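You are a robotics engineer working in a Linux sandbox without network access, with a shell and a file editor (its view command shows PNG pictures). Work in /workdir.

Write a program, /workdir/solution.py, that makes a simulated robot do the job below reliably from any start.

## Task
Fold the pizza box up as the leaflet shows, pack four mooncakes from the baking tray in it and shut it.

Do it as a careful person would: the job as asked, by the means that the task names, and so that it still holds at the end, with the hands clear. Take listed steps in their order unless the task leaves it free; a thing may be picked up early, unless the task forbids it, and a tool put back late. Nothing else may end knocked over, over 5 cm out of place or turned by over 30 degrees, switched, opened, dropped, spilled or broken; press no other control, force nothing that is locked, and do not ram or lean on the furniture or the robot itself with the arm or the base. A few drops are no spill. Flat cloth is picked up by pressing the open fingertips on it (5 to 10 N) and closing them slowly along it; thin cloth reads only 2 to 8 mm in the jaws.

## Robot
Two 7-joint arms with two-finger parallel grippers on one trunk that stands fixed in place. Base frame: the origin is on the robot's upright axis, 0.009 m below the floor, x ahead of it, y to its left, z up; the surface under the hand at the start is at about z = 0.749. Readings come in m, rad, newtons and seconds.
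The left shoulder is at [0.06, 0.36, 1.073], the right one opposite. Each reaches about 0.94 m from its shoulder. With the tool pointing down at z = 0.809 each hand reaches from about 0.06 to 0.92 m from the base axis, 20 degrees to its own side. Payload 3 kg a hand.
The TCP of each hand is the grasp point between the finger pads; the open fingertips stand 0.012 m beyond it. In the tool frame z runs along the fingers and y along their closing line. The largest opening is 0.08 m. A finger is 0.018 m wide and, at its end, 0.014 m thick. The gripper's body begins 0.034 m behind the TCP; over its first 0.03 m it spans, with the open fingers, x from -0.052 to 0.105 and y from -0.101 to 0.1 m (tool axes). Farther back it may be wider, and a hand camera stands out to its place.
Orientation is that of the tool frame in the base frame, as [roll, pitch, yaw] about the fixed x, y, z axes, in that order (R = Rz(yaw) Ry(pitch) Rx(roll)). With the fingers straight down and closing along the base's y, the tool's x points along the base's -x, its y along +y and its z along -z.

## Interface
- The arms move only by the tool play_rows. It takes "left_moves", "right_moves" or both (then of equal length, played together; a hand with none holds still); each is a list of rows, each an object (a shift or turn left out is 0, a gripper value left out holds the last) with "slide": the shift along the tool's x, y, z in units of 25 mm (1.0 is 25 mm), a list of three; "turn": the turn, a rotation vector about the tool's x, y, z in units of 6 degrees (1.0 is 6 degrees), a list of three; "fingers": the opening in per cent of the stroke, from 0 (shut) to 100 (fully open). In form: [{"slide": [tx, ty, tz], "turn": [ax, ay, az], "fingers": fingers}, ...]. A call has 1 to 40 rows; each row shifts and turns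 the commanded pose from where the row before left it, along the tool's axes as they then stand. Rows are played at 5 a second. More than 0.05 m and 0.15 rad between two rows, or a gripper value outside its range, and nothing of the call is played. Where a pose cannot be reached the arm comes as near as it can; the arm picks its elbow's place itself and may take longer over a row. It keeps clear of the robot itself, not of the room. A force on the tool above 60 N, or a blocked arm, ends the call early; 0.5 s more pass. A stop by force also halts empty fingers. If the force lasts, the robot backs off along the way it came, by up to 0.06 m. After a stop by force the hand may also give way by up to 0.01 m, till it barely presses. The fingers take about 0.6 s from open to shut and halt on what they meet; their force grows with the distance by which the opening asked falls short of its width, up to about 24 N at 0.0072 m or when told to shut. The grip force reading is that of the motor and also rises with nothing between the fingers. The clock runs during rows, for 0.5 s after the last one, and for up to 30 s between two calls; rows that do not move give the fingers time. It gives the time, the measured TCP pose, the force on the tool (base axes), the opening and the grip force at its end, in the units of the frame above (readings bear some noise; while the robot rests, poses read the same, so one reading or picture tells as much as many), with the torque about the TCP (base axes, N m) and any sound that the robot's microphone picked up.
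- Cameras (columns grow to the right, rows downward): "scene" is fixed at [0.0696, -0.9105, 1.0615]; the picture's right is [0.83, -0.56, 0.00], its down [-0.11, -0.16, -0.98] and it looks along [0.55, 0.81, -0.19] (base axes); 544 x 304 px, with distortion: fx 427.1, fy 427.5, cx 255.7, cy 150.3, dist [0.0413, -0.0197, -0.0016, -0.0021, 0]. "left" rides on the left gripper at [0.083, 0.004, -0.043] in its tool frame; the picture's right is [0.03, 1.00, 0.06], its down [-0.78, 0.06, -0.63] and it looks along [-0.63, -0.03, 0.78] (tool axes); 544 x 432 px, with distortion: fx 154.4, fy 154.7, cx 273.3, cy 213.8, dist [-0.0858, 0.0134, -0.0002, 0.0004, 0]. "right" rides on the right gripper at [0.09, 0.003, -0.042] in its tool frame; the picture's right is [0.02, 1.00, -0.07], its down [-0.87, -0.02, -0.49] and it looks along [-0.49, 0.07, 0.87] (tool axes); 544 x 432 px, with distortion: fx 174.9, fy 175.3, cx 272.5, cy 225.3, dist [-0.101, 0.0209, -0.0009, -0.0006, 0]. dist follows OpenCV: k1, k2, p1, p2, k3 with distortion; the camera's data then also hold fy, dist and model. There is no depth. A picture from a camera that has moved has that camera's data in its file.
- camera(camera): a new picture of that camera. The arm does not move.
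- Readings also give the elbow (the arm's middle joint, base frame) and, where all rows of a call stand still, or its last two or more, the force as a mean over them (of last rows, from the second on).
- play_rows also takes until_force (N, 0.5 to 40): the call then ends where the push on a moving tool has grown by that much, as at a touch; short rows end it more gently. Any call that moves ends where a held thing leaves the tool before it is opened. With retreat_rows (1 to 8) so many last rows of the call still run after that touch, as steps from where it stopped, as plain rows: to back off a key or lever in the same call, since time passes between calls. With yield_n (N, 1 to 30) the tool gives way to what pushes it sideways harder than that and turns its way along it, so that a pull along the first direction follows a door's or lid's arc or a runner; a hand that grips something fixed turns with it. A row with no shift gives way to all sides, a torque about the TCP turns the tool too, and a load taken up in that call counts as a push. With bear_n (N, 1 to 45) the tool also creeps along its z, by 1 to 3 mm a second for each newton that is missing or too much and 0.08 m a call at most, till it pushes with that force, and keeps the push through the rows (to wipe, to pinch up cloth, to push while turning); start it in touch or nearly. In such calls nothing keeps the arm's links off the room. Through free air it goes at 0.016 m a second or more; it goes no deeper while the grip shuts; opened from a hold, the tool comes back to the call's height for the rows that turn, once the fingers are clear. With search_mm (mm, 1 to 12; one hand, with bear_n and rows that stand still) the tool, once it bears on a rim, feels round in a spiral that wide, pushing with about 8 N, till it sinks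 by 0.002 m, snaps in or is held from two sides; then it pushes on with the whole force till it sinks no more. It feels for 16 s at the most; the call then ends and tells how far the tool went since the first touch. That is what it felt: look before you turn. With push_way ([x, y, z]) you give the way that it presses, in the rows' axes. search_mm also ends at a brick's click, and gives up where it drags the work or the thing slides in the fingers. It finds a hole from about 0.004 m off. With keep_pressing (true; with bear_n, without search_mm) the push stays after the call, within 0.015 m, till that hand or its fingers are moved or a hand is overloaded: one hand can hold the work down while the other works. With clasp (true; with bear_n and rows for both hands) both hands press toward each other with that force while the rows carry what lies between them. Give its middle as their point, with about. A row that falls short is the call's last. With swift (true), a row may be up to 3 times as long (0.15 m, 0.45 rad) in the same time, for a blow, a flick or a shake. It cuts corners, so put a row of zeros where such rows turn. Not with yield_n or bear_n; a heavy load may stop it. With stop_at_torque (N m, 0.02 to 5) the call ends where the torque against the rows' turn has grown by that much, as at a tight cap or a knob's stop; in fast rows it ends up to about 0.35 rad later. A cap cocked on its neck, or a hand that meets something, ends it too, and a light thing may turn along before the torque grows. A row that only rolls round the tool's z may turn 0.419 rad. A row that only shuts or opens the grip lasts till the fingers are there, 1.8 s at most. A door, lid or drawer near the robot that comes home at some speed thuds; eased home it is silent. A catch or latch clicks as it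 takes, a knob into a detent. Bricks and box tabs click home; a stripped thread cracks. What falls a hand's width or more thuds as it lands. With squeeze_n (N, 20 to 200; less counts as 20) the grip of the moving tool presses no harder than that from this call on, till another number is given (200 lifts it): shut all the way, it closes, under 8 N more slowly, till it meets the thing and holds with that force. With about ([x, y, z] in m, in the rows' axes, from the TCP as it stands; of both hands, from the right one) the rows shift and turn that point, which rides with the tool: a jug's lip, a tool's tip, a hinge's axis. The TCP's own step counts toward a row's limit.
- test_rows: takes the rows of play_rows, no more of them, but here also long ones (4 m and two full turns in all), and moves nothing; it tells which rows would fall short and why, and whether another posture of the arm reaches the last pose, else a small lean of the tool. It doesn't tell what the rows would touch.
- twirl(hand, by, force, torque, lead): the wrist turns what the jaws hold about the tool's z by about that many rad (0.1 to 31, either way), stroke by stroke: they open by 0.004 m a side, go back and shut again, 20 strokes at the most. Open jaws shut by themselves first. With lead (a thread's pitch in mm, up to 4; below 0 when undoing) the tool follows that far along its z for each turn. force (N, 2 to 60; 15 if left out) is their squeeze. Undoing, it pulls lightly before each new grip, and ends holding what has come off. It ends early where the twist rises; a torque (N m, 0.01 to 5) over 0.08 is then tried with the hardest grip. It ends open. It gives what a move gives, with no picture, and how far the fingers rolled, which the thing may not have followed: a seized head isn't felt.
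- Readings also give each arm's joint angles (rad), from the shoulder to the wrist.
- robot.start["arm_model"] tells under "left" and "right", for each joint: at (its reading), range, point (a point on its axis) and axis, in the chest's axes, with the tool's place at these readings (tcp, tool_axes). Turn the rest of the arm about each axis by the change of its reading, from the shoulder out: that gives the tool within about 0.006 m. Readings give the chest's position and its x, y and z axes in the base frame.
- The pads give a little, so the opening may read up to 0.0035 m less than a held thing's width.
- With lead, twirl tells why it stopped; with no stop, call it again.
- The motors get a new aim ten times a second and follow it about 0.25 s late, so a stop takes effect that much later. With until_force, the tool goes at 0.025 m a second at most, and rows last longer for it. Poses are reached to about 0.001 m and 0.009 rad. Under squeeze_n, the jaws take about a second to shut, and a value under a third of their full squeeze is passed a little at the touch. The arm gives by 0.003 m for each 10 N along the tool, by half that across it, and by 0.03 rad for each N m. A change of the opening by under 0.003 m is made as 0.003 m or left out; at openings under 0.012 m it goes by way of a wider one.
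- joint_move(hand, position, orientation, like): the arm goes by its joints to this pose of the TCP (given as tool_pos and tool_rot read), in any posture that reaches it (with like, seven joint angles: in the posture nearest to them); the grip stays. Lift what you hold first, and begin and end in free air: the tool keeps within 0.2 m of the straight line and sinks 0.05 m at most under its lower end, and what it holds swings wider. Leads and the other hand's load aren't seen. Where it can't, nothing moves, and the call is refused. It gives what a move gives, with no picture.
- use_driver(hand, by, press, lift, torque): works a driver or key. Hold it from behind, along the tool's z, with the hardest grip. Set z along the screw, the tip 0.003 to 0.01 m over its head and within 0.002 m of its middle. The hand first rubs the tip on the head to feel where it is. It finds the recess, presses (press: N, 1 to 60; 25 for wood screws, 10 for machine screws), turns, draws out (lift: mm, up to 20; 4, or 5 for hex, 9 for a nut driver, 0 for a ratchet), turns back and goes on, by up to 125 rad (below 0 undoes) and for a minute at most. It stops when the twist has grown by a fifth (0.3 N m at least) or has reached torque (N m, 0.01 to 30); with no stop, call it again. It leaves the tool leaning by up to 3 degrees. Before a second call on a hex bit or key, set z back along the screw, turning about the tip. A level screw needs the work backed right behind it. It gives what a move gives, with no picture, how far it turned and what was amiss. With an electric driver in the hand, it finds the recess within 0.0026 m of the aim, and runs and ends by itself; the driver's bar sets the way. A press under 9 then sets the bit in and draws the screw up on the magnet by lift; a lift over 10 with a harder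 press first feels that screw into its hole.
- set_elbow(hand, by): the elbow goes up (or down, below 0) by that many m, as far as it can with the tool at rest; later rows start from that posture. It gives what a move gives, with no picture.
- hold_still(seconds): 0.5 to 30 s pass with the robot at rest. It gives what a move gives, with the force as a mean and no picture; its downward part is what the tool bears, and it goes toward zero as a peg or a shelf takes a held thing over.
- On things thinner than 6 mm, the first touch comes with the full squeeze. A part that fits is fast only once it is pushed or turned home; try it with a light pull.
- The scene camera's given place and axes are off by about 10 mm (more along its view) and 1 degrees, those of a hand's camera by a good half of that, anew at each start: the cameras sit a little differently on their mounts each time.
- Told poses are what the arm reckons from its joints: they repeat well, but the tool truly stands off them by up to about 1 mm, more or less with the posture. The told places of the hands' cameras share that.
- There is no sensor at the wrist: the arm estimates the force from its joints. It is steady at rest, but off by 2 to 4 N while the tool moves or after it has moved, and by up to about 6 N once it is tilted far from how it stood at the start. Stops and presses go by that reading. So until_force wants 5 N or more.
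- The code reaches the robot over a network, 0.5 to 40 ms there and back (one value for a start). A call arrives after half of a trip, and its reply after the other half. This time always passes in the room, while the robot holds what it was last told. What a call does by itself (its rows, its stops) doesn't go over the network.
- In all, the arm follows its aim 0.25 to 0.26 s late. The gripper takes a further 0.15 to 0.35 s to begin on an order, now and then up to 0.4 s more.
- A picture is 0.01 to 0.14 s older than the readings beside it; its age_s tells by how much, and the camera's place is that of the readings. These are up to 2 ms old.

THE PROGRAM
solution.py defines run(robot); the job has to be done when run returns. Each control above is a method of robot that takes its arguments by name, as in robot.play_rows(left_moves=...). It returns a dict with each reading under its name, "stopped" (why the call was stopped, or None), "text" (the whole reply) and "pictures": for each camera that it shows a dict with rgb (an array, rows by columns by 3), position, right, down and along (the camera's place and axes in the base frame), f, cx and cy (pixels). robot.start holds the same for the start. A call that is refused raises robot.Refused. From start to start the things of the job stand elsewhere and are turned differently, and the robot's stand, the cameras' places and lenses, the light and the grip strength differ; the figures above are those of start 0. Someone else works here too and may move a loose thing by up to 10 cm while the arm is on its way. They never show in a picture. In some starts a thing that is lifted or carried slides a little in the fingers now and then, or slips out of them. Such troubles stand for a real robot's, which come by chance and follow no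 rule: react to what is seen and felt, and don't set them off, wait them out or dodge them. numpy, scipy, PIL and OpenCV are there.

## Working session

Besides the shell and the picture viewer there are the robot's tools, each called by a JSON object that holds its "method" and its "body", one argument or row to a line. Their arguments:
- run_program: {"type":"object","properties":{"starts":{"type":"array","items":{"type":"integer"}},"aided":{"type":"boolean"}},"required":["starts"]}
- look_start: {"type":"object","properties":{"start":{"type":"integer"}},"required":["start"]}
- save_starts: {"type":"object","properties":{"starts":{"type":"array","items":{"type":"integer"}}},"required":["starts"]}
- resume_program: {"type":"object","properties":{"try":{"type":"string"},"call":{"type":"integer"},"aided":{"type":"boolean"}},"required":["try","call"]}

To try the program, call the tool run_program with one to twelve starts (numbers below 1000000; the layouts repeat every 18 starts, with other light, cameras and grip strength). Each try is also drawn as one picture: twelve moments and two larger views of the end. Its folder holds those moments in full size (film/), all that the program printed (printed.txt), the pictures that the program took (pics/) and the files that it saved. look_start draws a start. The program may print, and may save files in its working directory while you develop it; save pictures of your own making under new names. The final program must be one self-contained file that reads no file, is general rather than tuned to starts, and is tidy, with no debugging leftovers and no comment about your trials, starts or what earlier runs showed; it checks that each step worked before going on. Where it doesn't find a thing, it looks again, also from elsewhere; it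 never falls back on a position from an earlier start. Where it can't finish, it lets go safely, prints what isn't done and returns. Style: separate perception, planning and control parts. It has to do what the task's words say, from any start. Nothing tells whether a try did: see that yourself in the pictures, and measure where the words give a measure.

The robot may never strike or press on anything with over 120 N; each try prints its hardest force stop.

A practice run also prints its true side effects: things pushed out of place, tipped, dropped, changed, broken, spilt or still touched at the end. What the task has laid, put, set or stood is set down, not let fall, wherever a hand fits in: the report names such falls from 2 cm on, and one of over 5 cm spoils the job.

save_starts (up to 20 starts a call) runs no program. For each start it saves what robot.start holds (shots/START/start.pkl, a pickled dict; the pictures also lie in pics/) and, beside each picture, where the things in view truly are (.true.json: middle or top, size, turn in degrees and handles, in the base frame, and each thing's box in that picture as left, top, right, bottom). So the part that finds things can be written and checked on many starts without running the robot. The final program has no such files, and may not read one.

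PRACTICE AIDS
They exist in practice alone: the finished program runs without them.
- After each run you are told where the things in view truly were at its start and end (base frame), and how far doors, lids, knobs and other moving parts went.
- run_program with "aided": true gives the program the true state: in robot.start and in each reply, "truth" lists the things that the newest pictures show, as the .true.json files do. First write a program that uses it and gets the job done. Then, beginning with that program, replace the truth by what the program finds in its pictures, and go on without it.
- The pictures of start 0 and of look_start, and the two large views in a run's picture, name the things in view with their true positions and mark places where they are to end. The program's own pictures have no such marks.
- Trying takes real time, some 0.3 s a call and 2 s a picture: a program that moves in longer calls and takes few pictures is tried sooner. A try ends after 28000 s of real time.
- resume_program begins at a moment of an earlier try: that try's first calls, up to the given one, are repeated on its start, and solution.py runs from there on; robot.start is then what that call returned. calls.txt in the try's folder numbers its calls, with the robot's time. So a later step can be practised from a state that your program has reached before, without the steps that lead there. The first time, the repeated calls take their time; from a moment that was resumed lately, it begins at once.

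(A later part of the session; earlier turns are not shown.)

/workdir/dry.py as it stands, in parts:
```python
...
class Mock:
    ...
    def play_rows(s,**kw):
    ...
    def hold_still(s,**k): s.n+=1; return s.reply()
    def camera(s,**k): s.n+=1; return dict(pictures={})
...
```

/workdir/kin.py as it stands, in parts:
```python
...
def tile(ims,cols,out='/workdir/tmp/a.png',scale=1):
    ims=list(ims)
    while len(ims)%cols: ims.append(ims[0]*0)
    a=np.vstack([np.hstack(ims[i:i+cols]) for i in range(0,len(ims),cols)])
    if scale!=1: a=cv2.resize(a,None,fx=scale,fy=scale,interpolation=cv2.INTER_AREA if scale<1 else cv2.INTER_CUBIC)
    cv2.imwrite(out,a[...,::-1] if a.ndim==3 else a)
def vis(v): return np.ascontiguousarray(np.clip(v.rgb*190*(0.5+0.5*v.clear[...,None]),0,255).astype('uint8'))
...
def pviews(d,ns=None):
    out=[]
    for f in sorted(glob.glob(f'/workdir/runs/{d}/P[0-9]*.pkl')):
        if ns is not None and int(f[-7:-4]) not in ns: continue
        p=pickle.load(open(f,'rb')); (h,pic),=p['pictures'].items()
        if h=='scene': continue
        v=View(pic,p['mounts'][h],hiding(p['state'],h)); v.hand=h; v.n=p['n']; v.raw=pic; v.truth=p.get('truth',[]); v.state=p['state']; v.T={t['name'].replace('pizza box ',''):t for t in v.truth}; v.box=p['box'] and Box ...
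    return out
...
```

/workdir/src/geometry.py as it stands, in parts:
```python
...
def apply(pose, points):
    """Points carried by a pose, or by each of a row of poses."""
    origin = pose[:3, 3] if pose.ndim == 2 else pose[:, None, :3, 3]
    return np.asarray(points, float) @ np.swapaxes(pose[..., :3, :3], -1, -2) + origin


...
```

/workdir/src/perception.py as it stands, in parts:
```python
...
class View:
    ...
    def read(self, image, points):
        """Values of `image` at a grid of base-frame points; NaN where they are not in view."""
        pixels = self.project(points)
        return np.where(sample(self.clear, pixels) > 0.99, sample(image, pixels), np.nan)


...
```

```bash
cd /workdir && ./lg 068_start33 13 14 200 | sed 's/#.*\(stopped\|heard\)/\1/; s/#.*//' 
```

```text
== 13 pack the cakes 245 [ 543.7 -194.5 -101.2]
246 l -82,7,11 e -0.1,-0.1,0.7 F 1,1,0 w30 
247 l -82,7,121 e 0.0,-0.5,-0.1 F -0,-0,0 w30 
248 l 10,0,149 e -0.1,0.0,-0.6 F -0,0,-1 w80 
250 LOOK 0.96 
251 CAKES 0.14 D48.0 h22.0 [0.045, 0.045, 0.022] 4 scores 0.44 0.38 0.35 0.34 err 149.1
252 l -231,-126,154 e 0.4,0.4,0.3 F 0,2,-1 w80 
254 CAKES 0.40 D48.0 h22.0 [0.045, 0.045, 0.022] 4 scores 0.84 0.83 0.80 0.80 err 5.2 2.0 1.9 2.0
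255 l -228,-158,110 e 0.3,0.6,0.3 F -1,0,0 w80 
258 l -194,-155,96 e 0.2,0.8,0.2 F -2,-0,0 w80 
260 CAKES 0.61 D43.4 h19.6 [0.045, 0.045, 0.022] 4 scores 0.84 0.83 0.80 0.80 err 1.1 0.9 0.6 1.2
261 l -168,-197,50 e 0.6,-0.2,0.1 F -0,1,-0 w54 
263 CAKES 0.72 D43.4 h19.6 [0.045, 0.045, 0.022] 4 scores 0.71 0.68 0.64 0.26 err 1.2 1.4 1.2
264 l -169,-195,13 e 0.5,-0.2,-0.2 F -1,-0,1 w54 
265 l -169,-195,13 e 0.4,-0.1,-0.3 F -1,-0,1 w41.3/4.5 
266 l -169,-195,49 e -0.2,-0.3,-0.3 F 0,0,-1 w41.3/3.9 
267 l -140,29,47 e -0.2,-0.7,-0.5 F -1,-1,-0 w41.3/4.2 
269 l 30,31,70 e -0.3,0.8,-0.0 F -1,-0,-0 w41.3/4.4 
270 l 30,30,13 e -0.2,-0.2,0.7 F -1,-0,1 w41.3/4.6 
271 l 30,30,13 e -0.4,-0.3,0.6 F -1,-0,1 w50.6/0.0 
272 l 29,30,88 e -0.9,0.2,-0.2 F -1,0,0 w50.6/0.1 
273 l 9,-0,150 e -0.7,-0.1,0.6 F -0,1,-0 w80 
275 LOOK 0.97 
276 CAKES 0.48 D43.4 h19.6 [0.045, 0.045, 0.022] 4 scores 0.74 0.46 0.41 0.36 err 0.5 140.4 812.9
277 l -232,-126,154 e 0.6,0.1,-0.2 F 1,1,-0 w80 
279 CAKES 0.77 D43.4 h19.6 [0.045, 0.045, 0.022] 4 scores 0.83 0.80 0.80 0.59 err 1.4 1.8 1.6 1.0
280 l -204,-100,50 e 0.2,0.3,0.2 F -1,-0,1 w54 
281 CAKES 0.54 D43.4 h19.6 [0.045, 0.045, 0.022] 4 scores 0.79 0.67 0.40 0.27 err 1.2 1.3
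282 l -204,-99,14 e 0.1,-0.0,0.1 F -0,0,2 w54 
283 l -204,-99,14 e 0.1,-0.1,0.2 F -0,1,2 w41.6/4.8 
284 l -204,-100,49 e -0.2,-0.6,-0.2 F -1,-0,-0 w41.6/4.8 
285 l -140,-30,48 e 0.2,0.3,0.7 F -1,-1,-1 w41.6/4.1 
287 l 29,-30,69 e -0.6,0.3,-0.6 F -1,1,0 w41.6/5.0 
288 l 30,-30,12 e -0.3,0.1,0.1 F -0,-0,2 w41.6/4.8 
289 l 30,-30,12 e -0.4,0.1,0.1 F -0,-1,2 w50.6/0.1 
290 l 30,-30,88 e -0.1,0.2,-0.2 F -2,-0,0 w50.6/0.0 
291 l 10,0,150 e -0.5,0.0,0.4 F 1,-1,-1 w79 
292 LOOK 0.97 
293 CAKES 0.61 D43.4 h19.6 [0.045, 0.045, 0.022] 4 scores 0.72 0.72 0.47 0.43 err 0.7 1.4 798.8 100.0
294 l -232,-126,154 e -0.5,0.5,0.6 F 1,1,0 w79 
296 CAKES 0.75 D43.4 h19.6 [0.045, 0.045, 0.022] 4 scores 0.81 0.79 0.49 0.47 err 1.5 1.3 2.7 1.0
297 l -268,-160,49 e 0.1,0.8,-0.2 F -0,-0,0 w54 
298 CAKES 0.77 D43.4 h19.6 [0.045, 0.045, 0.022] 4 scores 0.82 0.69 0.26 0.25 err 1.5 0.6
299 l -268,-160,13 e 0.3,0.1,-0.4 F -0,1,0 w54 
300 l -268,-160,13 e 0.0,0.0,0.0 F 0,1,1 w40.3/5.3 stopped in row 3 (left hand): the held thing left the tool; the commanded pose is now the measured one
301 l -268,-160,49 e 0.2,-0.3,-0.3 F -0,0,-1 w40.6/0.2 
302 l -140,29,47 e -0.4,-0.5,-0.3 F -3,-1,1 w40.6/0.0 
304 l -30,30,70 e -0.2,0.2,0.4 F -2,0,-0 w40.6/0.1 
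305 l -30,30,12 e -0.2,-0.4,-0.2 F -1,1,1 w40.6/0.0 
306 l -30,30,12 e -0.3,-0.3,-0.1 F -1,1,1 w50.6/0.0 
307 l -30,30,88 e -0.3,0.2,0.1 F -0,-0,-1 w50.6/0.0 
308 l 10,-1,150 e 0.3,-0.7,0.2 F -1,-0,0 w80 
309 LOOK 0.97 
310 CAKES 0.70 D43.4 h19.6 [0.045, 0.045, 0.022] 4 scores 0.73 0.73 0.43 0.38 err 1.4 0.6 100.8
311 l -232,-126,154 e -0.3,0.4,0.6 F -0,0,1 w80 
313 CAKES 0.66 D43.4 h19.6 [0.045, 0.045, 0.022] 4 scores 0.80 0.68 0.50 0.46 err 1.5 0.7 1.5 1.1
314 l -256,-233,49 e 0.6,-0.7,-0.1 F -1,0,1 w55 
316 CAKES 0.65 D43.4 h19.6 [0.045, 0.045, 0.022] 4 scores 0.68 0.45 0.25 0.21 err 0.8 5.1
317 l -256,-233,13 e 0.2,-0.0,-0.1 F -0,1,0 w55 
318 l -256,-233,14 e 0.3,0.0,0.1 F -1,1,0 w41.6/5.6 
319 l -257,-233,50 e -0.7,0.0,0.4 F 1,2,-2 w41.6/5.8 
320 l -140,30,47 e 0.2,-0.1,-0.2 F -1,-1,-0 w41.6/5.4 
322 l -30,30,70 e 0.2,-0.0,-0.0 F -2,-0,-0 w41.6/5.7 
323 l -30,30,12 e -0.5,-0.1,0.2 F -1,-2,3 w41.6/5.7 
324 l -30,30,12 e -0.5,-0.2,0.1 F -1,-1,1 w50.6/0.1 
325 l -31,30,88 e -0.7,0.3,0.1 F 0,0,-1 w50.6/0.1 
326 l 10,0,150 e -0.5,0.3,0.2 F -1,0,-1 w80 
327 LOOK 0.97 
328 CAKES 0.72 D43.4 h19.6 [0.045, 0.045, 0.022] 4 scores 0.74 0.73 0.73 0.47 err 0.9 1.3 0.7 100.5
== 14 shut the lid 328 [ 542.7 -196.7 -101.1]
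```

```bash
cd /workdir && cat > tmp/q.py <<'E'
from kin import *
V=pviews('068_start33',[328,298])+pviews('068_start34',range(326,332))[:1]
ims=[vis(v) for v in V]+[cv2.applyColorMap(np.clip(v.warmth*120,0,255).astype('uint8'),cv2.COLORMAP_JET)[...,::-1] for v in V]
tile(ims,3,scale=0.7)
for v in V:
    for t in v.truth:
        if t['name']=='mooncake':
            c=np.array(t['centre'])*1000+(0,0,11); P=c+np.array([[(x,y,0) for x in range(-14,15,4)] for y in range(-14,15,4)])
            print('%.2f'%np.nanmedian(v.read(v.warmth,P)),end=' ')
    P=apply(v.box.frame,np.array([[(x,y,3) for x in range(-75,76,5)] for y in (-70,70,0)])); print(np.nanpercentile(v.read(v.warmth,P),[10,50,90]))
E
./q tmp/q.py; cat > solution.py <<'E'
def run(robot):
    r=robot.hold_still(seconds=0.5); print(r['left_gripper_width'],r['left_finger_force'])
E
```

```text
0.50 0.61 1.01 1.24 [0.58 0.65 0.71]
1.01 1.01 1.01 nan [0.43 0.46 0.55]
0.90 0.91 0.86 0.88 [0.34 0.37 0.45]
```

View /workdir/tmp/a.png

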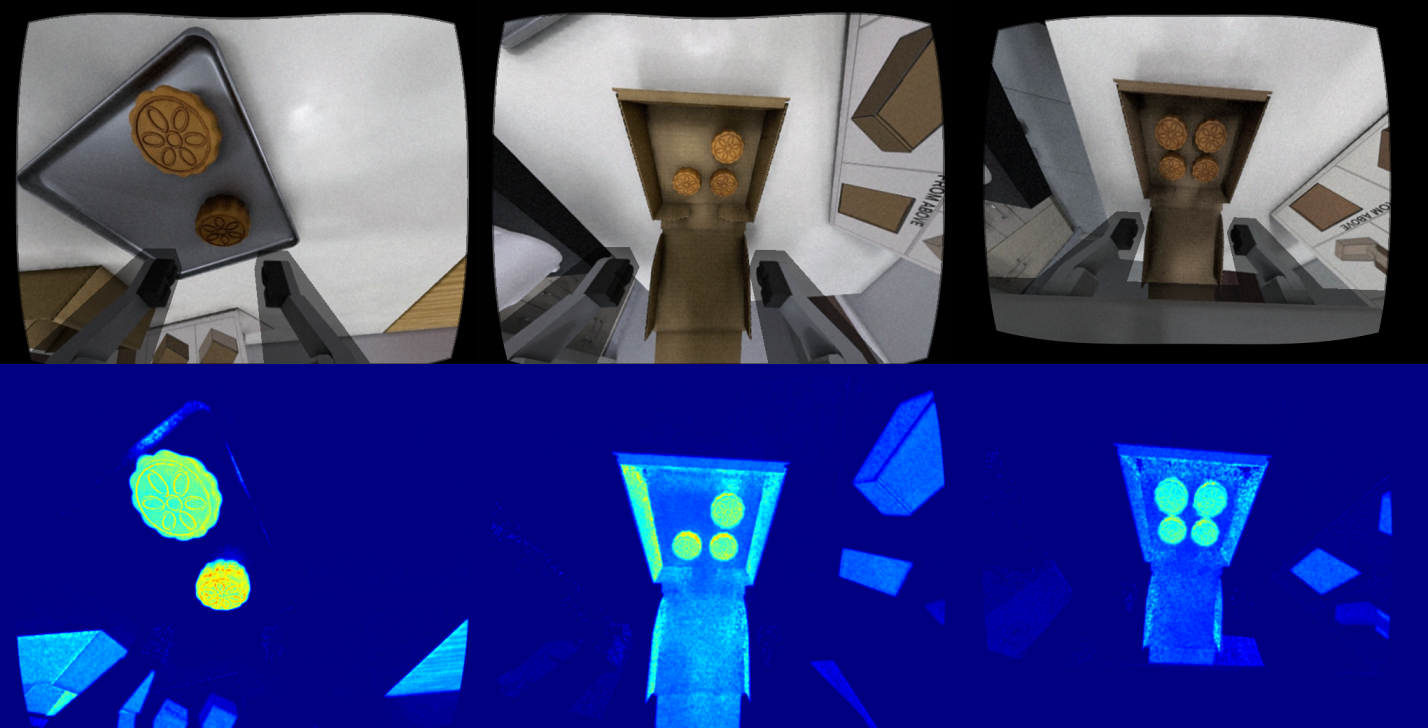

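{"method": "resume_program", "body": {
  "try": "068_start33",
  "call": 299
}}

```text
start 33: the program ran to its end; ended at 560 s after 1 calls; force stops 0; side effects: none; picture: runs/069_start33/film.png
truly, at the start (base frame, m): pizza box middle [0.459, -0.28, 0.74], turned 167.0 degrees; mooncake middle [0.383, 0.006, 0.754], turned 45.0 degrees; pizza box inside top [0.458, -0.281, 0.742], turned 167.0 degrees; mooncake middle [0.483, 0.022, 0.754], turned -43.0 degrees; mooncake middle [0.364, 0.099, 0.754], turned 12.0 degrees; mooncake middle [0.438, 0.097, 0.754], turned 51.0 degrees; baking tray middle [0.426, 0.062, 0.745], turned 100.0 degrees; pizza box left side middle [0.562, -0.304, 0.74], turned to 0.0 degrees (shut 90.0, open 0.0); pizza box back wall middle [0.433, -0.387, 0.74], turned to -0.0 degrees (shut 90.0, open 0.0); pizza box front wall middle [0.484, -0.172, 0.74], turned to -0.0 degrees (shut 90.0, open 0.0); pizza box right side middle [0.356, -0.255, 0.74], turned to 0.0 degrees (shut 90.0, open 0.0); pizza box left back ear middle [0.536, -0.411, 0.74], turned to 0.0 degrees (shut 90.0, open 0.0); pizza box wall top middle [0.49, -0.145, 0.74], turned to -0.0 degrees (shut 90.0, open 0.0); pizza box left front ear middle [0.587, -0.194, 0.74], turned to -0.0 degrees (shut 90.0, open 0.0); pizza box right back ear middle [0.331, -0.363, 0.74], turned to 0.0 degrees (shut 90.0, open 0.0); pizza box right front ear middle [0.382, -0.146, 0.74], turned to -0.0 degrees (shut 90.0, open 0.0)
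truly, at the end (base frame, m): pizza box middle [0.542, -0.196, 0.74], turned 169.0 degrees; mooncake middle [0.567, -0.231, 0.753], turned 9.0 degrees; pizza box inside top [0.541, -0.198, 0.742], turned 169.0 degrees; mooncake middle [0.508, -0.219, 0.753], turned -169.0 degrees; mooncake middle [0.364, 0.099, 0.754], turned 12.0 degrees; mooncake middle [0.438, 0.097, 0.754], turned 51.0 degrees; baking tray middle [0.426, 0.062, 0.745], turned 100.0 degrees; pizza box lid flap middle [0.495, -0.439, 0.895], turned to 52.6 degrees (shut 90.0, open 0.0); pizza box right front ear middle [0.507, -0.104, 0.764], turned to 89.6 degrees (shut 90.0, open 0.0); pizza box front wall middle [0.558, -0.111, 0.764], turned to 89.4 degrees (shut 90.0, open 0.0); pizza box wall top middle [0.558, -0.114, 0.788], turned to 89.6 degrees (shut 90.0, open 0.0); pizza box inner wall middle [0.557, -0.118, 0.765], turned to 89.6 degrees (shut 90.0, open 0.0); pizza box left lid wing middle [0.583, -0.383, 0.84], turned to 94.0 degrees (shut 90.0, open 0.0); pizza box right side middle [0.462, -0.181, 0.764], turned to 91.1 degrees (shut 90.0, open 0.0); pizza box left front ear middle [0.609, -0.124, 0.765], turned to 89.6 degrees (shut 90.0, open 0.0); pizza box lid middle [0.507, -0.379, 0.824], turned to -0.1 degrees (shut 90.0, open 0.0)
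truly, parts that move: pizza box left side turns from 90 (shut) to 0 (open) degrees: 0 at the start, 0 to 96.9 on the way, 89.2 at the end; pizza box back wall turns from 90 (shut) to 0 (open) degrees: -0 at the start, -0.2 to 40.2 on the way, 40 at the end; pizza box front wall turns from 90 (shut) to 0 (open) degrees: -0 at the start, -0 to 90.7 on the way, 89.4 at the end; pizza box right side turns from 90 (shut) to 0 (open) degrees: 0 at the start, 0 to 140.3 on the way, 91.1 at the end; pizza box left back ear turns from 90 (shut) to 0 (open) degrees: 0 at the start, 0 to 159.3 on the way, 88.7 at the end; pizza box wall top turns from 90 (shut) to 0 (open) degrees: -0 at the start, -0 to 97.8 on the way, 89.6 at the end; pizza box left front ear turns from 90 (shut) to 0 (open) degrees: -0 at the start, -0 to 143 on the way, 89.6 at the end; pizza box right back ear turns from 90 (shut) to 0 (open) degrees: 0 at the start, -8.8 to 158.8 on the way, 88.2 at the end
0.0544 0.0
```

```bash
cd /workdir && cat > solution.py <<'E'
def run(robot):
    def g(w):
        r=robot.play_rows(left_moves=[{'fingers':w/0.8},{},{}]); print(w,'%.1f'%(1000*r['left_gripper_width']),r['left_finger_force'],(r['stopped'] or '')[:50],end=' | ')
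    for w in (44.75,44.25,43.75,43.25,42.75,42.25):
        g(w); g(54.4); print()
    for w in (44,43.5,43,42.5):
        g(w+4); g(w); g(54.4); print()
E
```

```text
(no output)
```

{"method": "resume_program", "body": {
  "try": "068_start33",
  "call": 299
}}

```text
start 33: the program ran to its end; ended at 595 s after 24 calls; force stops 0; side effects: mooncake broken; picture: runs/070_start33/film.png
truly, at the start (base frame, m): pizza box middle [0.459, -0.28, 0.74], turned 167.0 degrees; mooncake middle [0.383, 0.006, 0.754], turned 45.0 degrees; pizza box inside top [0.458, -0.281, 0.742], turned 167.0 degrees; mooncake middle [0.483, 0.022, 0.754], turned -43.0 degrees; mooncake middle [0.364, 0.099, 0.754], turned 12.0 degrees; mooncake middle [0.438, 0.097, 0.754], turned 51.0 degrees; baking tray middle [0.426, 0.062, 0.745], turned 100.0 degrees; pizza box left side middle [0.562, -0.304, 0.74], turned to 0.0 degrees (shut 90.0, open 0.0); pizza box back wall middle [0.433, -0.387, 0.74], turned to -0.0 degrees (shut 90.0, open 0.0); pizza box front wall middle [0.484, -0.172, 0.74], turned to -0.0 degrees (shut 90.0, open 0.0); pizza box right side middle [0.356, -0.255, 0.74], turned to 0.0 degrees (shut 90.0, open 0.0); pizza box left back ear middle [0.536, -0.411, 0.74], turned to 0.0 degrees (shut 90.0, open 0.0); pizza box wall top middle [0.49, -0.145, 0.74], turned to -0.0 degrees (shut 90.0, open 0.0); pizza box left front ear middle [0.587, -0.194, 0.74], turned to -0.0 degrees (shut 90.0, open 0.0); pizza box right back ear middle [0.331, -0.363, 0.74], turned to 0.0 degrees (shut 90.0, open 0.0); pizza box right front ear middle [0.382, -0.146, 0.74], turned to -0.0 degrees (shut 90.0, open 0.0)
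truly, at the end (base frame, m): pizza box middle [0.542, -0.196, 0.74], turned 169.0 degrees; mooncake middle [0.364, 0.099, 0.754], turned 12.0 degrees; mooncake middle [0.437, 0.098, 0.754], turned 51.0 degrees; baking tray middle [0.426, 0.062, 0.745], turned 100.0 degrees; pizza box lid flap middle [0.495, -0.439, 0.895], turned to 52.6 degrees (shut 90.0, open 0.0); pizza box front wall middle [0.558, -0.111, 0.764], turned to 89.4 degrees (shut 90.0, open 0.0); pizza box wall top middle [0.558, -0.114, 0.788], turned to 89.6 degrees (shut 90.0, open 0.0); pizza box inner wall middle [0.557, -0.118, 0.765], turned to 89.6 degrees (shut 90.0, open 0.0); pizza box left lid wing middle [0.583, -0.383, 0.84], turned to 94.0 degrees (shut 90.0, open 0.0); pizza box right side middle [0.462, -0.181, 0.764], turned to 91.1 degrees (shut 90.0, open 0.0); pizza box lid middle [0.507, -0.379, 0.824], turned to -0.1 degrees (shut 90.0, open 0.0); pizza box right lid wing middle [0.434, -0.355, 0.84], turned to 94.6 degrees (shut 90.0, open 0.0); pizza box left side middle [0.622, -0.211, 0.764], turned to 89.2 degrees (shut 90.0, open 0.0); pizza box right back ear middle [0.473, -0.268, 0.764], turned to 88.2 degrees (shut 90.0, open 0.0); pizza box back wall middle [0.522, -0.299, 0.756], turned to 40.0 degrees (shut 90.0, open 0.0); pizza box left back ear middle [0.58, -0.289, 0.765], turned to 88.7 degrees (shut 90.0, open 0.0)
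truly, parts that move: pizza box left side turns from 90 (shut) to 0 (open) degrees: 0 at the start, 0 to 89.2 on the way, 89.2 at the end; pizza box back wall turns from 90 (shut) to 0 (open) degrees: -0 at the start, -0 to 40 on the way, 40 at the end; pizza box front wall turns from 90 (shut) to 0 (open) degrees: -0 at the start, -0 to 89.4 on the way, 89.4 at the end; pizza box right side turns from 90 (shut) to 0 (open) degrees: 0 at the start, 0 to 91.1 on the way, 91.1 at the end; pizza box left back ear turns from 90 (shut) to 0 (open) degrees: 0 at the start, 0 to 88.7 on the way, 88.7 at the end; pizza box wall top turns from 90 (shut) to 0 (open) degrees: -0 at the start, -0 to 89.6 on the way, 89.6 at the end; pizza box left front ear turns from 90 (shut) to 0 (open) degrees: -0 at the start, -0 to -0 on the way, -0 at the end; pizza box right back ear turns from 90 (shut) to 0 (open) degrees: 0 at the start, 0 to 88.2 on the way, 88.2 at the end
44.75 44.8 0.5  | 54.4 54.7 0.0  | 
44.25 44.2 0.1  | 54.4 54.1 0.1  | 
43.75 44.2 0.0  | 54.4 54.1 0.1  | 
43.25 42.9 0.1  | 54.4 54.1 0.0  | 
42.75 42.9 0.0  | 54.4 54.1 0.0  | 
42.25 41.9 0.2  | 54.4 54.1 0.0  | 
48 48.0 0.1  | 44 44.2 0.1  | 54.4 54.1 0.1  | 
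47.5 48.0 0.0  | 43.5 44.2 0.0  | 54.4 54.1 0.1  | 
47 47.0 0.0  | 43 42.9 0.2  | 54.4 54.1 0.0  | 
46.5 47.0 0.0  | 42.5 42.9 0.1  | 54.4 54.1 0.1  |
```

```bash
cd /workdir && cat > solution.py <<'E'
import numpy as np
from scipy.spatial.transform import Rotation as R
def run(robot):
    def rel(r):
        M=R.from_euler('xyz',r['left_tool_rot']).as_matrix()
        return [(np.round(M.T@(np.array(t['centre'])-r['left_tool_pos'])*1000,1).tolist(),t['size'],t.get('tilt'),t.get('yaw')) for t in r['truth'] if t['name'] in('mooncake','baking tray') and np.linalg.norm(np.array(t['centre'])-r['left_tool_pos'])<0.06]
    def g(w):
        r=robot.play_rows(left_moves=[{'fingers':w/0.8},{},{}]); print(w,'%.1f'%(1000*r['left_gripper_width']),r['left_finger_force'],r['left_ft_force'],(r['stopped'] or '')[:50],rel(r)[:1])
    print(rel(robot.hold_still(seconds=0.5)))
    for w in (48,44.75): g(w)
    robot.camera(camera='left')
E
```

```text
(no output)
```

{"method": "resume_program", "body": {
  "try": "068_start33",
  "call": 299,
  "aided": true
}}

```text
start 33: the program ran to its end; ended at 563 s after 4 calls; force stops 0; side effects: mooncake is still touched; picture: runs/071_start33/film.png
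truly, at the start (base frame, m): pizza box middle [0.459, -0.28, 0.74], turned 167.0 degrees; mooncake middle [0.383, 0.006, 0.754], turned 45.0 degrees; pizza box inside top [0.458, -0.281, 0.742], turned 167.0 degrees; mooncake middle [0.483, 0.022, 0.754], turned -43.0 degrees; mooncake middle [0.364, 0.099, 0.754], turned 12.0 degrees; mooncake middle [0.438, 0.097, 0.754], turned 51.0 degrees; baking tray middle [0.426, 0.062, 0.745], turned 100.0 degrees; pizza box left side middle [0.562, -0.304, 0.74], turned to 0.0 degrees (shut 90.0, open 0.0); pizza box back wall middle [0.433, -0.387, 0.74], turned to -0.0 degrees (shut 90.0, open 0.0); pizza box front wall middle [0.484, -0.172, 0.74], turned to -0.0 degrees (shut 90.0, open 0.0); pizza box right side middle [0.356, -0.255, 0.74], turned to 0.0 degrees (shut 90.0, open 0.0); pizza box left back ear middle [0.536, -0.411, 0.74], turned to 0.0 degrees (shut 90.0, open 0.0); pizza box wall top middle [0.49, -0.145, 0.74], turned to -0.0 degrees (shut 90.0, open 0.0); pizza box left front ear middle [0.587, -0.194, 0.74], turned to -0.0 degrees (shut 90.0, open 0.0); pizza box right back ear middle [0.331, -0.363, 0.74], turned to 0.0 degrees (shut 90.0, open 0.0); pizza box right front ear middle [0.382, -0.146, 0.74], turned to -0.0 degrees (shut 90.0, open 0.0)
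truly, at the end (base frame, m): pizza box middle [0.542, -0.196, 0.74], turned 169.0 degrees; mooncake middle [0.364, 0.099, 0.754], turned 12.0 degrees; mooncake middle [0.438, 0.098, 0.754], turned 51.0 degrees; baking tray middle [0.426, 0.062, 0.745], turned 100.0 degrees; pizza box lid flap middle [0.495, -0.439, 0.895], turned to 52.6 degrees (shut 90.0, open 0.0); pizza box front wall middle [0.558, -0.111, 0.764], turned to 89.4 degrees (shut 90.0, open 0.0); pizza box wall top middle [0.558, -0.114, 0.788], turned to 89.6 degrees (shut 90.0, open 0.0); pizza box inner wall middle [0.557, -0.118, 0.765], turned to 89.6 degrees (shut 90.0, open 0.0); pizza box left lid wing middle [0.583, -0.383, 0.84], turned to 94.0 degrees (shut 90.0, open 0.0); pizza box right side middle [0.462, -0.181, 0.764], turned to 91.1 degrees (shut 90.0, open 0.0); pizza box lid middle [0.507, -0.379, 0.824], turned to -0.1 degrees (shut 90.0, open 0.0); pizza box right lid wing middle [0.434, -0.355, 0.84], turned to 94.6 degrees (shut 90.0, open 0.0); pizza box right back ear middle [0.473, -0.268, 0.764], turned to 88.2 degrees (shut 90.0, open 0.0); pizza box back wall middle [0.522, -0.299, 0.756], turned to 40.0 degrees (shut 90.0, open 0.0)
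truly, parts that move: pizza box left side turns from 90 (shut) to 0 (open) degrees: 0 at the start, 0 to 89.2 on the way, 89.2 at the end; pizza box back wall turns from 90 (shut) to 0 (open) degrees: -0 at the start, -0 to 40 on the way, 40 at the end; pizza box front wall turns from 90 (shut) to 0 (open) degrees: -0 at the start, -0 to 89.4 on the way, 89.4 at the end; pizza box right side turns from 90 (shut) to 0 (open) degrees: 0 at the start, 0 to 91.1 on the way, 91.1 at the end; pizza box left back ear turns from 90 (shut) to 0 (open) degrees: 0 at the start, 0 to 88.7 on the way, 88.7 at the end; pizza box wall top turns from 90 (shut) to 0 (open) degrees: -0 at the start, -0 to 89.6 on the way, 89.6 at the end; pizza box left front ear turns from 90 (shut) to 0 (open) degrees: -0 at the start, -0 to -0 on the way, -0 at the end; pizza box right back ear turns from 90 (shut) to 0 (open) degrees: 0 at the start, 0 to 88.2 on the way, 88.2 at the end
[([0.0, -0.2, 10.2], [0.045, 0.045, 0.022], 0, 51.0), ([-0.6, -37.2, 19.2], [0.173, 0.18, 0.012], 0, 100.0)]
48 47.4 0.0 [0.6, 0.0, 0.5]  [([0.0, -0.3, 10.1], [0.045, 0.045, 0.022], 0, 51.0)]
44.75 44.8 0.2 [0.6, 0.1, 0.6]  [([0.4, 0.6, 10.2], [0.045, 0.045, 0.022], 0, 51.0)]
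```

```bash
cd /workdir && cat > solution.py <<'E'
import numpy as np
from scipy.spatial.transform import Rotation as R
def run(robot):
    def rel(r):
        M=R.from_euler('xyz',r['left_tool_rot']).as_matrix()
        return [(np.round(M.T@(np.array(t['centre'])-r['left_tool_pos'])*1000,1).tolist(),len(t)) for t in r['truth'] if t['name'] in('mooncake',) and np.linalg.norm(np.array(t['centre'])-r['left_tool_pos'])<0.06]
    def g(w):
        r=robot.play_rows(left_moves=[{'fingers':w/0.8},{},{}]); print(w,'%.1f'%(1000*r['left_gripper_width']),r['left_finger_force'],r['left_ft_force'],(r['stopped'] or '')[:50],rel(r)[:1]); return r
    for w in (44.75,54,44.25,54,43.25,54): r=g(w)
    print([t for t in r['truth'] if t['name']=='mooncake'][:1])
    robot.camera(camera='left')
E
```

```text
(no output)
```

{"method": "resume_program", "body": {
  "try": "068_start33",
  "call": 299,
  "aided": true
}}

```text
start 33: the program ran to its end; ended at 568 s after 7 calls; force stops 0; side effects: none; picture: runs/072_start33/film.png
truly, at the start (base frame, m): pizza box middle [0.459, -0.28, 0.74], turned 167.0 degrees; mooncake middle [0.383, 0.006, 0.754], turned 45.0 degrees; pizza box inside top [0.458, -0.281, 0.742], turned 167.0 degrees; mooncake middle [0.483, 0.022, 0.754], turned -43.0 degrees; mooncake middle [0.364, 0.099, 0.754], turned 12.0 degrees; mooncake middle [0.438, 0.097, 0.754], turned 51.0 degrees; baking tray middle [0.426, 0.062, 0.745], turned 100.0 degrees; pizza box left side middle [0.562, -0.304, 0.74], turned to 0.0 degrees (shut 90.0, open 0.0); pizza box back wall middle [0.433, -0.387, 0.74], turned to -0.0 degrees (shut 90.0, open 0.0); pizza box front wall middle [0.484, -0.172, 0.74], turned to -0.0 degrees (shut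 90.0, open 0.0); pizza box right side middle [0.356, -0.255, 0.74], turned to 0.0 degrees (shut 90.0, open 0.0); pizza box left back ear middle [0.536, -0.411, 0.74], turned to 0.0 degrees (shut 90.0, open 0.0); pizza box wall top middle [0.49, -0.145, 0.74], turned to -0.0 degrees (shut 90.0, open 0.0); pizza box left front ear middle [0.587, -0.194, 0.74], turned to -0.0 degrees (shut 90.0, open 0.0); pizza box right back ear middle [0.331, -0.363, 0.74], turned to 0.0 degrees (shut 90.0, open 0.0); pizza box right front ear middle [0.382, -0.146, 0.74], turned to -0.0 degrees (shut 90.0, open 0.0)
truly, at the end (base frame, m): pizza box middle [0.542, -0.196, 0.74], turned 169.0 degrees; mooncake middle [0.364, 0.099, 0.754], turned 12.0 degrees; mooncake middle [0.438, 0.098, 0.754], turned 51.0 degrees; baking tray middle [0.426, 0.062, 0.745], turned 100.0 degrees; pizza box lid flap middle [0.495, -0.439, 0.895], turned to 52.6 degrees (shut 90.0, open 0.0); pizza box front wall middle [0.558, -0.111, 0.764], turned to 89.4 degrees (shut 90.0, open 0.0); pizza box wall top middle [0.558, -0.114, 0.788], turned to 89.6 degrees (shut 90.0, open 0.0); pizza box inner wall middle [0.557, -0.118, 0.765], turned to 89.6 degrees (shut 90.0, open 0.0); pizza box left lid wing middle [0.583, -0.383, 0.84], turned to 94.0 degrees (shut 90.0, open 0.0); pizza box right side middle [0.462, -0.181, 0.764], turned to 91.1 degrees (shut 90.0, open 0.0); pizza box lid middle [0.507, -0.379, 0.824], turned to -0.1 degrees (shut 90.0, open 0.0); pizza box right lid wing middle [0.434, -0.355, 0.84], turned to 94.6 degrees (shut 90.0, open 0.0); pizza box right back ear middle [0.473, -0.268, 0.764], turned to 88.2 degrees (shut 90.0, open 0.0); pizza box back wall middle [0.522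, -0.299, 0.756], turned to 40.0 degrees (shut 90.0, open 0.0)
truly, parts that move: pizza box left side turns from 90 (shut) to 0 (open) degrees: 0 at the start, 0 to 89.2 on the way, 89.2 at the end; pizza box back wall turns from 90 (shut) to 0 (open) degrees: -0 at the start, -0 to 40 on the way, 40 at the end; pizza box front wall turns from 90 (shut) to 0 (open) degrees: -0 at the start, -0 to 89.4 on the way, 89.4 at the end; pizza box right side turns from 90 (shut) to 0 (open) degrees: 0 at the start, 0 to 91.1 on the way, 91.1 at the end; pizza box left back ear turns from 90 (shut) to 0 (open) degrees: 0 at the start, 0 to 88.7 on the way, 88.7 at the end; pizza box wall top turns from 90 (shut) to 0 (open) degrees: -0 at the start, -0 to 89.6 on the way, 89.6 at the end; pizza box left front ear turns from 90 (shut) to 0 (open) degrees: -0 at the start, -0 to -0 on the way, -0 at the end; pizza box right back ear turns from 90 (shut) to 0 (open) degrees: 0 at the start, 0 to 88.2 on the way, 88.2 at the end
44.75 44.8 0.5 [0.7, 0.0, 0.6]  [([0.3, 0.7, 10.0], 6)]
54 53.8 0.0 [0.5, -0.1, 0.7]  [([0.3, 0.7, 10.0], 6)]
44.25 43.2 2.1 [0.6, -0.1, 0.8]  [([0.3, 0.8, 10.1], 6)]
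54 54.1 0.1 [0.5, -0.2, 0.6]  [([0.3, 0.8, 10.1], 6)]
43.25 43.5 1.5 [0.8, -0.1, 0.9]  [([0.4, 0.7, 10.2], 6)]
54 53.8 0.1 [0.6, -0.1, 0.5]  [([0.4, 0.7, 10.2], 6)]
[{'name': 'mooncake', 'centre': [0.364, 0.099, 0.754], 'size': [0.045, 0.045, 0.022], 'yaw': 12.0, 'tilt': 0, 'foot_top_z': [0.743, 0.765]}]
```

```bash
cd /workdir && cat > solution.py <<'E'
def run(robot):
    T=[0]
    def g(w,p=1,**k):
        r=robot.play_rows(left_moves=[{'fingers':w/0.8},{},{}],**k)
        if p: print('%.1f/%.1f/%.1fs'%(1000*r['left_gripper_width'],r['left_finger_force'],r['time']-T[0]),(r['stopped'] or '')[:50],end=' ')
        T[0]=r['time']; return 1000*r['left_gripper_width'],r['left_finger_force']
    for start in (47,54):
        print('\nfrom',start)
        for i in range(20):
            g(start,0); w,f=g(42.8)
            if f<0.6 and w<43.3: print('GONE'); return
E
```

```text
(no output)
```

{"method": "resume_program", "body": {
  "try": "068_start33",
  "call": 299
}}

```text
start 33: the program ran to its end; ended at 589 s after 22 calls; force stops 0; side effects: mooncake broken; picture: runs/073_start33/film.png
truly, at the start (base frame, m): pizza box middle [0.459, -0.28, 0.74], turned 167.0 degrees; mooncake middle [0.383, 0.006, 0.754], turned 45.0 degrees; pizza box inside top [0.458, -0.281, 0.742], turned 167.0 degrees; mooncake middle [0.483, 0.022, 0.754], turned -43.0 degrees; mooncake middle [0.364, 0.099, 0.754], turned 12.0 degrees; mooncake middle [0.438, 0.097, 0.754], turned 51.0 degrees; baking tray middle [0.426, 0.062, 0.745], turned 100.0 degrees; pizza box left side middle [0.562, -0.304, 0.74], turned to 0.0 degrees (shut 90.0, open 0.0); pizza box back wall middle [0.433, -0.387, 0.74], turned to -0.0 degrees (shut 90.0, open 0.0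); pizza box front wall middle [0.484, -0.172, 0.74], turned to -0.0 degrees (shut 90.0, open 0.0); pizza box right side middle [0.356, -0.255, 0.74], turned to 0.0 degrees (shut 90.0, open 0.0); pizza box left back ear middle [0.536, -0.411, 0.74], turned to 0.0 degrees (shut 90.0, open 0.0); pizza box wall top middle [0.49, -0.145, 0.74], turned to -0.0 degrees (shut 90.0, open 0.0); pizza box left front ear middle [0.587, -0.194, 0.74], turned to -0.0 degrees (shut 90.0, open 0.0); pizza box right back ear middle [0.331, -0.363, 0.74], turned to 0.0 degrees (shut 90.0, open 0.0); pizza box right front ear middle [0.382, -0.146, 0.74], turned to -0.0 degrees (shut 90.0, open 0.0)
truly, at the end (base frame, m): pizza box middle [0.542, -0.196, 0.74], turned 169.0 degrees; mooncake middle [0.364, 0.099, 0.754], turned 12.0 degrees; mooncake middle [0.438, 0.098, 0.754], turned 51.0 degrees; baking tray middle [0.426, 0.062, 0.745], turned 100.0 degrees; pizza box lid flap middle [0.495, -0.439, 0.895], turned to 52.6 degrees (shut 90.0, open 0.0); pizza box front wall middle [0.558, -0.111, 0.764], turned to 89.4 degrees (shut 90.0, open 0.0); pizza box wall top middle [0.558, -0.114, 0.788], turned to 89.6 degrees (shut 90.0, open 0.0); pizza box inner wall middle [0.557, -0.118, 0.765], turned to 89.6 degrees (shut 90.0, open 0.0); pizza box left lid wing middle [0.583, -0.383, 0.84], turned to 94.0 degrees (shut 90.0, open 0.0); pizza box right side middle [0.462, -0.181, 0.764], turned to 91.1 degrees (shut 90.0, open 0.0); pizza box lid middle [0.507, -0.379, 0.824], turned to -0.1 degrees (shut 90.0, open 0.0); pizza box right lid wing middle [0.434, -0.355, 0.84], turned to 94.6 degrees (shut 90.0, open 0.0); pizza box left side middle [0.622, -0.211, 0.764],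 turned to 89.2 degrees (shut 90.0, open 0.0); pizza box right back ear middle [0.473, -0.268, 0.764], turned to 88.2 degrees (shut 90.0, open 0.0); pizza box back wall middle [0.522, -0.299, 0.756], turned to 40.0 degrees (shut 90.0, open 0.0); pizza box left back ear middle [0.58, -0.289, 0.765], turned to 88.7 degrees (shut 90.0, open 0.0)
truly, parts that move: pizza box left side turns from 90 (shut) to 0 (open) degrees: 0 at the start, 0 to 89.2 on the way, 89.2 at the end; pizza box back wall turns from 90 (shut) to 0 (open) degrees: -0 at the start, -0 to 40 on the way, 40 at the end; pizza box front wall turns from 90 (shut) to 0 (open) degrees: -0 at the start, -0 to 89.4 on the way, 89.4 at the end; pizza box right side turns from 90 (shut) to 0 (open) degrees: 0 at the start, 0 to 91.1 on the way, 91.1 at the end; pizza box left back ear turns from 90 (shut) to 0 (open) degrees: 0 at the start, 0 to 88.7 on the way, 88.7 at the end; pizza box wall top turns from 90 (shut) to 0 (open) degrees: -0 at the start, -0 to 89.6 on the way, 89.6 at the end; pizza box left front ear turns from 90 (shut) to 0 (open) degrees: -0 at the start, -0 to -0 on the way, -0 at the end; pizza box right back ear turns from 90 (shut) to 0 (open) degrees: 0 at the start, 0 to 88.2 on the way, 88.2 at the end

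from 47
43.2/2.0/1.3s  42.2/4.1/1.2s stopped in row 3 (left hand): the held thing left  42.2/4.2/1.2s stopped in row 3 (left hand): the held thing left  42.2/4.0/1.3s stopped in row 2 (left hand): the held thing left  42.2/3.7/1.2s stopped in row 3 (left hand): the held thing left  42.2/4.0/1.3s stopped in row 2 (left hand): the held thing left  42.2/3.5/1.3s stopped in row 3 (left hand): the held thing left  42.2/3.9/1.1s stopped in row 2 (left hand): the held thing left  42.2/3.7/1.2s stopped in row 3 (left hand): the held thing left  36.5/10.5/1.4s stopped in row 3 (left hand): the held thing left  42.2/0.1/1.5s  GONE
```

```bash
cd /workdir && cat > solution.py <<'E'
import time
def run(robot):
    robot.play_rows(left_moves=[{'slide':[0,0,-1]}]*2)
    r=robot.test_rows(left_moves=[{}]); print(list(r.keys())[:8])
    poll=(lambda:robot.test_rows(left_moves=[{}])) if 'left_gripper_width' in r else (lambda:robot.hold_still(seconds=0.5))
    out=open('out.txt','w')
    for lo in (43,50,52.3):
      for i in range(60):
        w=(54,lo)[i%2]
        r=robot.play_rows(left_moves=[{'slide':[0.02*(-1)**i,0,0],'fingers':w/0.8}]); L=[r]
        while L[-1]['time']<r['time']+0.9 and len(L)<12:
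            time.sleep(0.05); L.append(poll())
        print(w,*['%.2f:%.1f/%.0f'%(x['time']-r['time'],1000*x['left_gripper_width'],x['left_finger_force']) for x in L],file=out)
E
```

```text
(no output)
```

{"method": "resume_program", "body": {
  "try": "068_start33",
  "call": 299
}}

```text
start 33: the program ran to its end; ended at 934 s after 362 calls; force stops 0; side effects: none; picture: runs/074_start33/film.png
truly, at the start (base frame, m): pizza box middle [0.459, -0.28, 0.74], turned 167.0 degrees; mooncake middle [0.383, 0.006, 0.754], turned 45.0 degrees; pizza box inside top [0.458, -0.281, 0.742], turned 167.0 degrees; mooncake middle [0.483, 0.022, 0.754], turned -43.0 degrees; mooncake middle [0.364, 0.099, 0.754], turned 12.0 degrees; mooncake middle [0.438, 0.097, 0.754], turned 51.0 degrees; baking tray middle [0.426, 0.062, 0.745], turned 100.0 degrees; pizza box left side middle [0.562, -0.304, 0.74], turned to 0.0 degrees (shut 90.0, open 0.0); pizza box back wall middle [0.433, -0.387, 0.74], turned to -0.0 degrees (shut 90.0, open 0.0); pizza box front wall middle [0.484, -0.172, 0.74], turned to -0.0 degrees (shut 90.0, open 0.0); pizza box right side middle [0.356, -0.255, 0.74], turned to 0.0 degrees (shut 90.0, open 0.0); pizza box left back ear middle [0.536, -0.411, 0.74], turned to 0.0 degrees (shut 90.0, open 0.0); pizza box wall top middle [0.49, -0.145, 0.74], turned to -0.0 degrees (shut 90.0, open 0.0); pizza box left front ear middle [0.587, -0.194, 0.74], turned to -0.0 degrees (shut 90.0, open 0.0); pizza box right back ear middle [0.331, -0.363, 0.74], turned to 0.0 degrees (shut 90.0, open 0.0); pizza box right front ear middle [0.382, -0.146, 0.74], turned to -0.0 degrees (shut 90.0, open 0.0)
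truly, at the end (base frame, m): pizza box middle [0.542, -0.196, 0.74], turned 169.0 degrees; mooncake middle [0.364, 0.099, 0.754], turned 12.0 degrees; mooncake middle [0.438, 0.097, 0.754], turned 51.0 degrees; baking tray middle [0.426, 0.062, 0.745], turned 100.0 degrees; pizza box lid flap middle [0.495, -0.439, 0.895], turned to 52.6 degrees (shut 90.0, open 0.0); pizza box wall top middle [0.558, -0.114, 0.788], turned to 89.6 degrees (shut 90.0, open 0.0); pizza box front wall middle [0.558, -0.111, 0.764], turned to 89.4 degrees (shut 90.0, open 0.0); pizza box inner wall middle [0.557, -0.118, 0.765], turned to 89.6 degrees (shut 90.0, open 0.0); pizza box left lid wing middle [0.583, -0.383, 0.84], turned to 94.0 degrees (shut 90.0, open 0.0); pizza box lid middle [0.507, -0.379, 0.824], turned to -0.1 degrees (shut 90.0, open 0.0); pizza box right side middle [0.462, -0.181, 0.764], turned to 91.1 degrees (shut 90.0, open 0.0); pizza box right lid wing middle [0.434, -0.355, 0.84], turned to 94.6 degrees (shut 90.0, open 0.0); pizza box left side middle [0.622, -0.211, 0.764], turned to 89.2 degrees (shut 90.0, open 0.0); pizza box right back ear middle [0.473, -0.268, 0.764], turned to 88.2 degrees (shut 90.0, open 0.0); pizza box back wall middle [0.522, -0.299, 0.756], turned to 40.0 degrees (shut 90.0, open 0.0); pizza box left back ear middle [0.58, -0.289, 0.765], turned to 88.7 degrees (shut 90.0, open 0.0)
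truly, parts that move: pizza box left side turns from 90 (shut) to 0 (open) degrees: 0 at the start, 0 to 89.2 on the way, 89.2 at the end; pizza box back wall turns from 90 (shut) to 0 (open) degrees: -0 at the start, -0 to 40 on the way, 40 at the end; pizza box front wall turns from 90 (shut) to 0 (open) degrees: -0 at the start, -0 to 89.4 on the way, 89.4 at the end; pizza box right side turns from 90 (shut) to 0 (open) degrees: 0 at the start, 0 to 91.1 on the way, 91.1 at the end; pizza box left back ear turns from 90 (shut) to 0 (open) degrees: 0 at the start, 0 to 88.7 on the way, 88.7 at the end; pizza box wall top turns from 90 (shut) to 0 (open) degrees: -0 at the start, -0 to 89.6 on the way, 89.6 at the end; pizza box left front ear turns from 90 (shut) to 0 (open) degrees: -0 at the start, -0 to -0 on the way, -0 at the end; pizza box right back ear turns from 90 (shut) to 0 (open) degrees: 0 at the start, 0 to 88.2 on the way, 88.2 at the end
['stopped', 'text', 'every row is in reach', 'pictures']
```

```bash
cd /workdir && head -3 runs/074_start33/out.txt; sed 's/[0-9.]*://g' runs/074_start33/out.txt | sort | uniq -c | sort -k2,2n -k1,1nr | cut -c4-100
```

```text
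54 0.00:54.4/0 1.10:54.4/0
43 0.00:42.6/0 1.10:42.6/0
54 0.00:53.4/0 1.10:53.4/0
  30 43 42.6/0 42.6/0
  30 50 49.6/0 49.6/0
  30 52.3 53.4/0 53.4/0
  89 54 53.4/0 53.4/0
   1 54 54.4/0 54.4/0
```

```bash
cd /workdir && python3 - <<'E'
for d,a in (('074',300),('073',299),('070',299)):
    L=[l.split() for l in open(f'runs/{d}_start33/calls.txt')]
    t=[float(l[1]) for l in L]
    print(d,*['%.1f'%(t[i]-t[i-1]) for i in range(a,min(len(t),545)) if L[i][3]=='play_rows'])
L=[l.split() for l in open('runs/068_start33/calls.txt')]; t=[float(l[1]) for l in L]
print([round(t[i-1]-t[i-2],1) for i in (265,283,300,318)])
E
grep -n -i "gap\|grip(" old/src_057/control.py | head -20; ls old old/* | head -50
```

```text
074 0.7 1.1 1.1 1.5 0.9 1.1 1.1 1.1 1.1 1.1 1.1 1.1 1.1 1.1 1.1 1.1 1.1 1.1 1.1 1.1 1.1 1.1 0.9 1.1 1.1 1.1 1.1 1.1 1.1 1.1 1.1 1.1 1.1 1.1 1.1 1.1 1.1 1.1 1.1 1.1 1.1 1.1 1.1 0.9 1.3 1.1 1.1 1.1 1.1 1.1 1.1 1.3 1.1 1.1 1.1 1.1 0.9 1.1 1.1 1.1 1.1 1.2 1.1 1.2 1.1 1.2 1.1 1.2 0.9 1.2 1.1 1.2 1.5 1.2 0.9 1.2 1.1 1.2 1.1 1.2 1.1 1.2 1.1 1.2 0.9 1.2 1.3 1.2 1.1 1.2 0.9 1.2 1.1 1.2 1.1 1.2 1.1 1.2 1.1 1.2 0.9 1.2 0.9 1.2 1.1 1.2 1.1 1.2 1.1 1.2 1.1 1.2 1.1 1.2 1.1 1.2 1.1 1.2 1.1 1.2 0.9 0.7
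073 1.4 1.3 1.6 1.2 1.5 1.2 1.6 1.3 1.5 1.2 1.6 1.3 1.5 1.3 1.5 1.1 1.6 1.2 1.3 1.4 1.1 1.5
070 1.6 1.3 2.4 1.5 1.4 1.5 1.5 1.5 1.6 1.3 1.5 1.5 1.6 1.1 1.5 1.5 1.6 1.3 1.3 1.3 1.6 1.3 1.5 1.5
[1.3, 1.6, 1.5, 1.5]
57:    def grip(self, hand, opening):
141:    def grip(self, hand, opening):
142:        self.arms.grip(hand, opening)
144:        super().grip(hand, opening)
147:        self.arms.grip(hand, 0.0)
old/dry.py
old/kin.py

old:
dry.py
kin.py
src1
src_057

old/src1:
control.py
dev.py
geometry.py
model.py
perception.py
planning.py

old/src_057:
control.py
dev.py
geometry.py
job.py
model.py
perception.py
planning.py
steps.py
```

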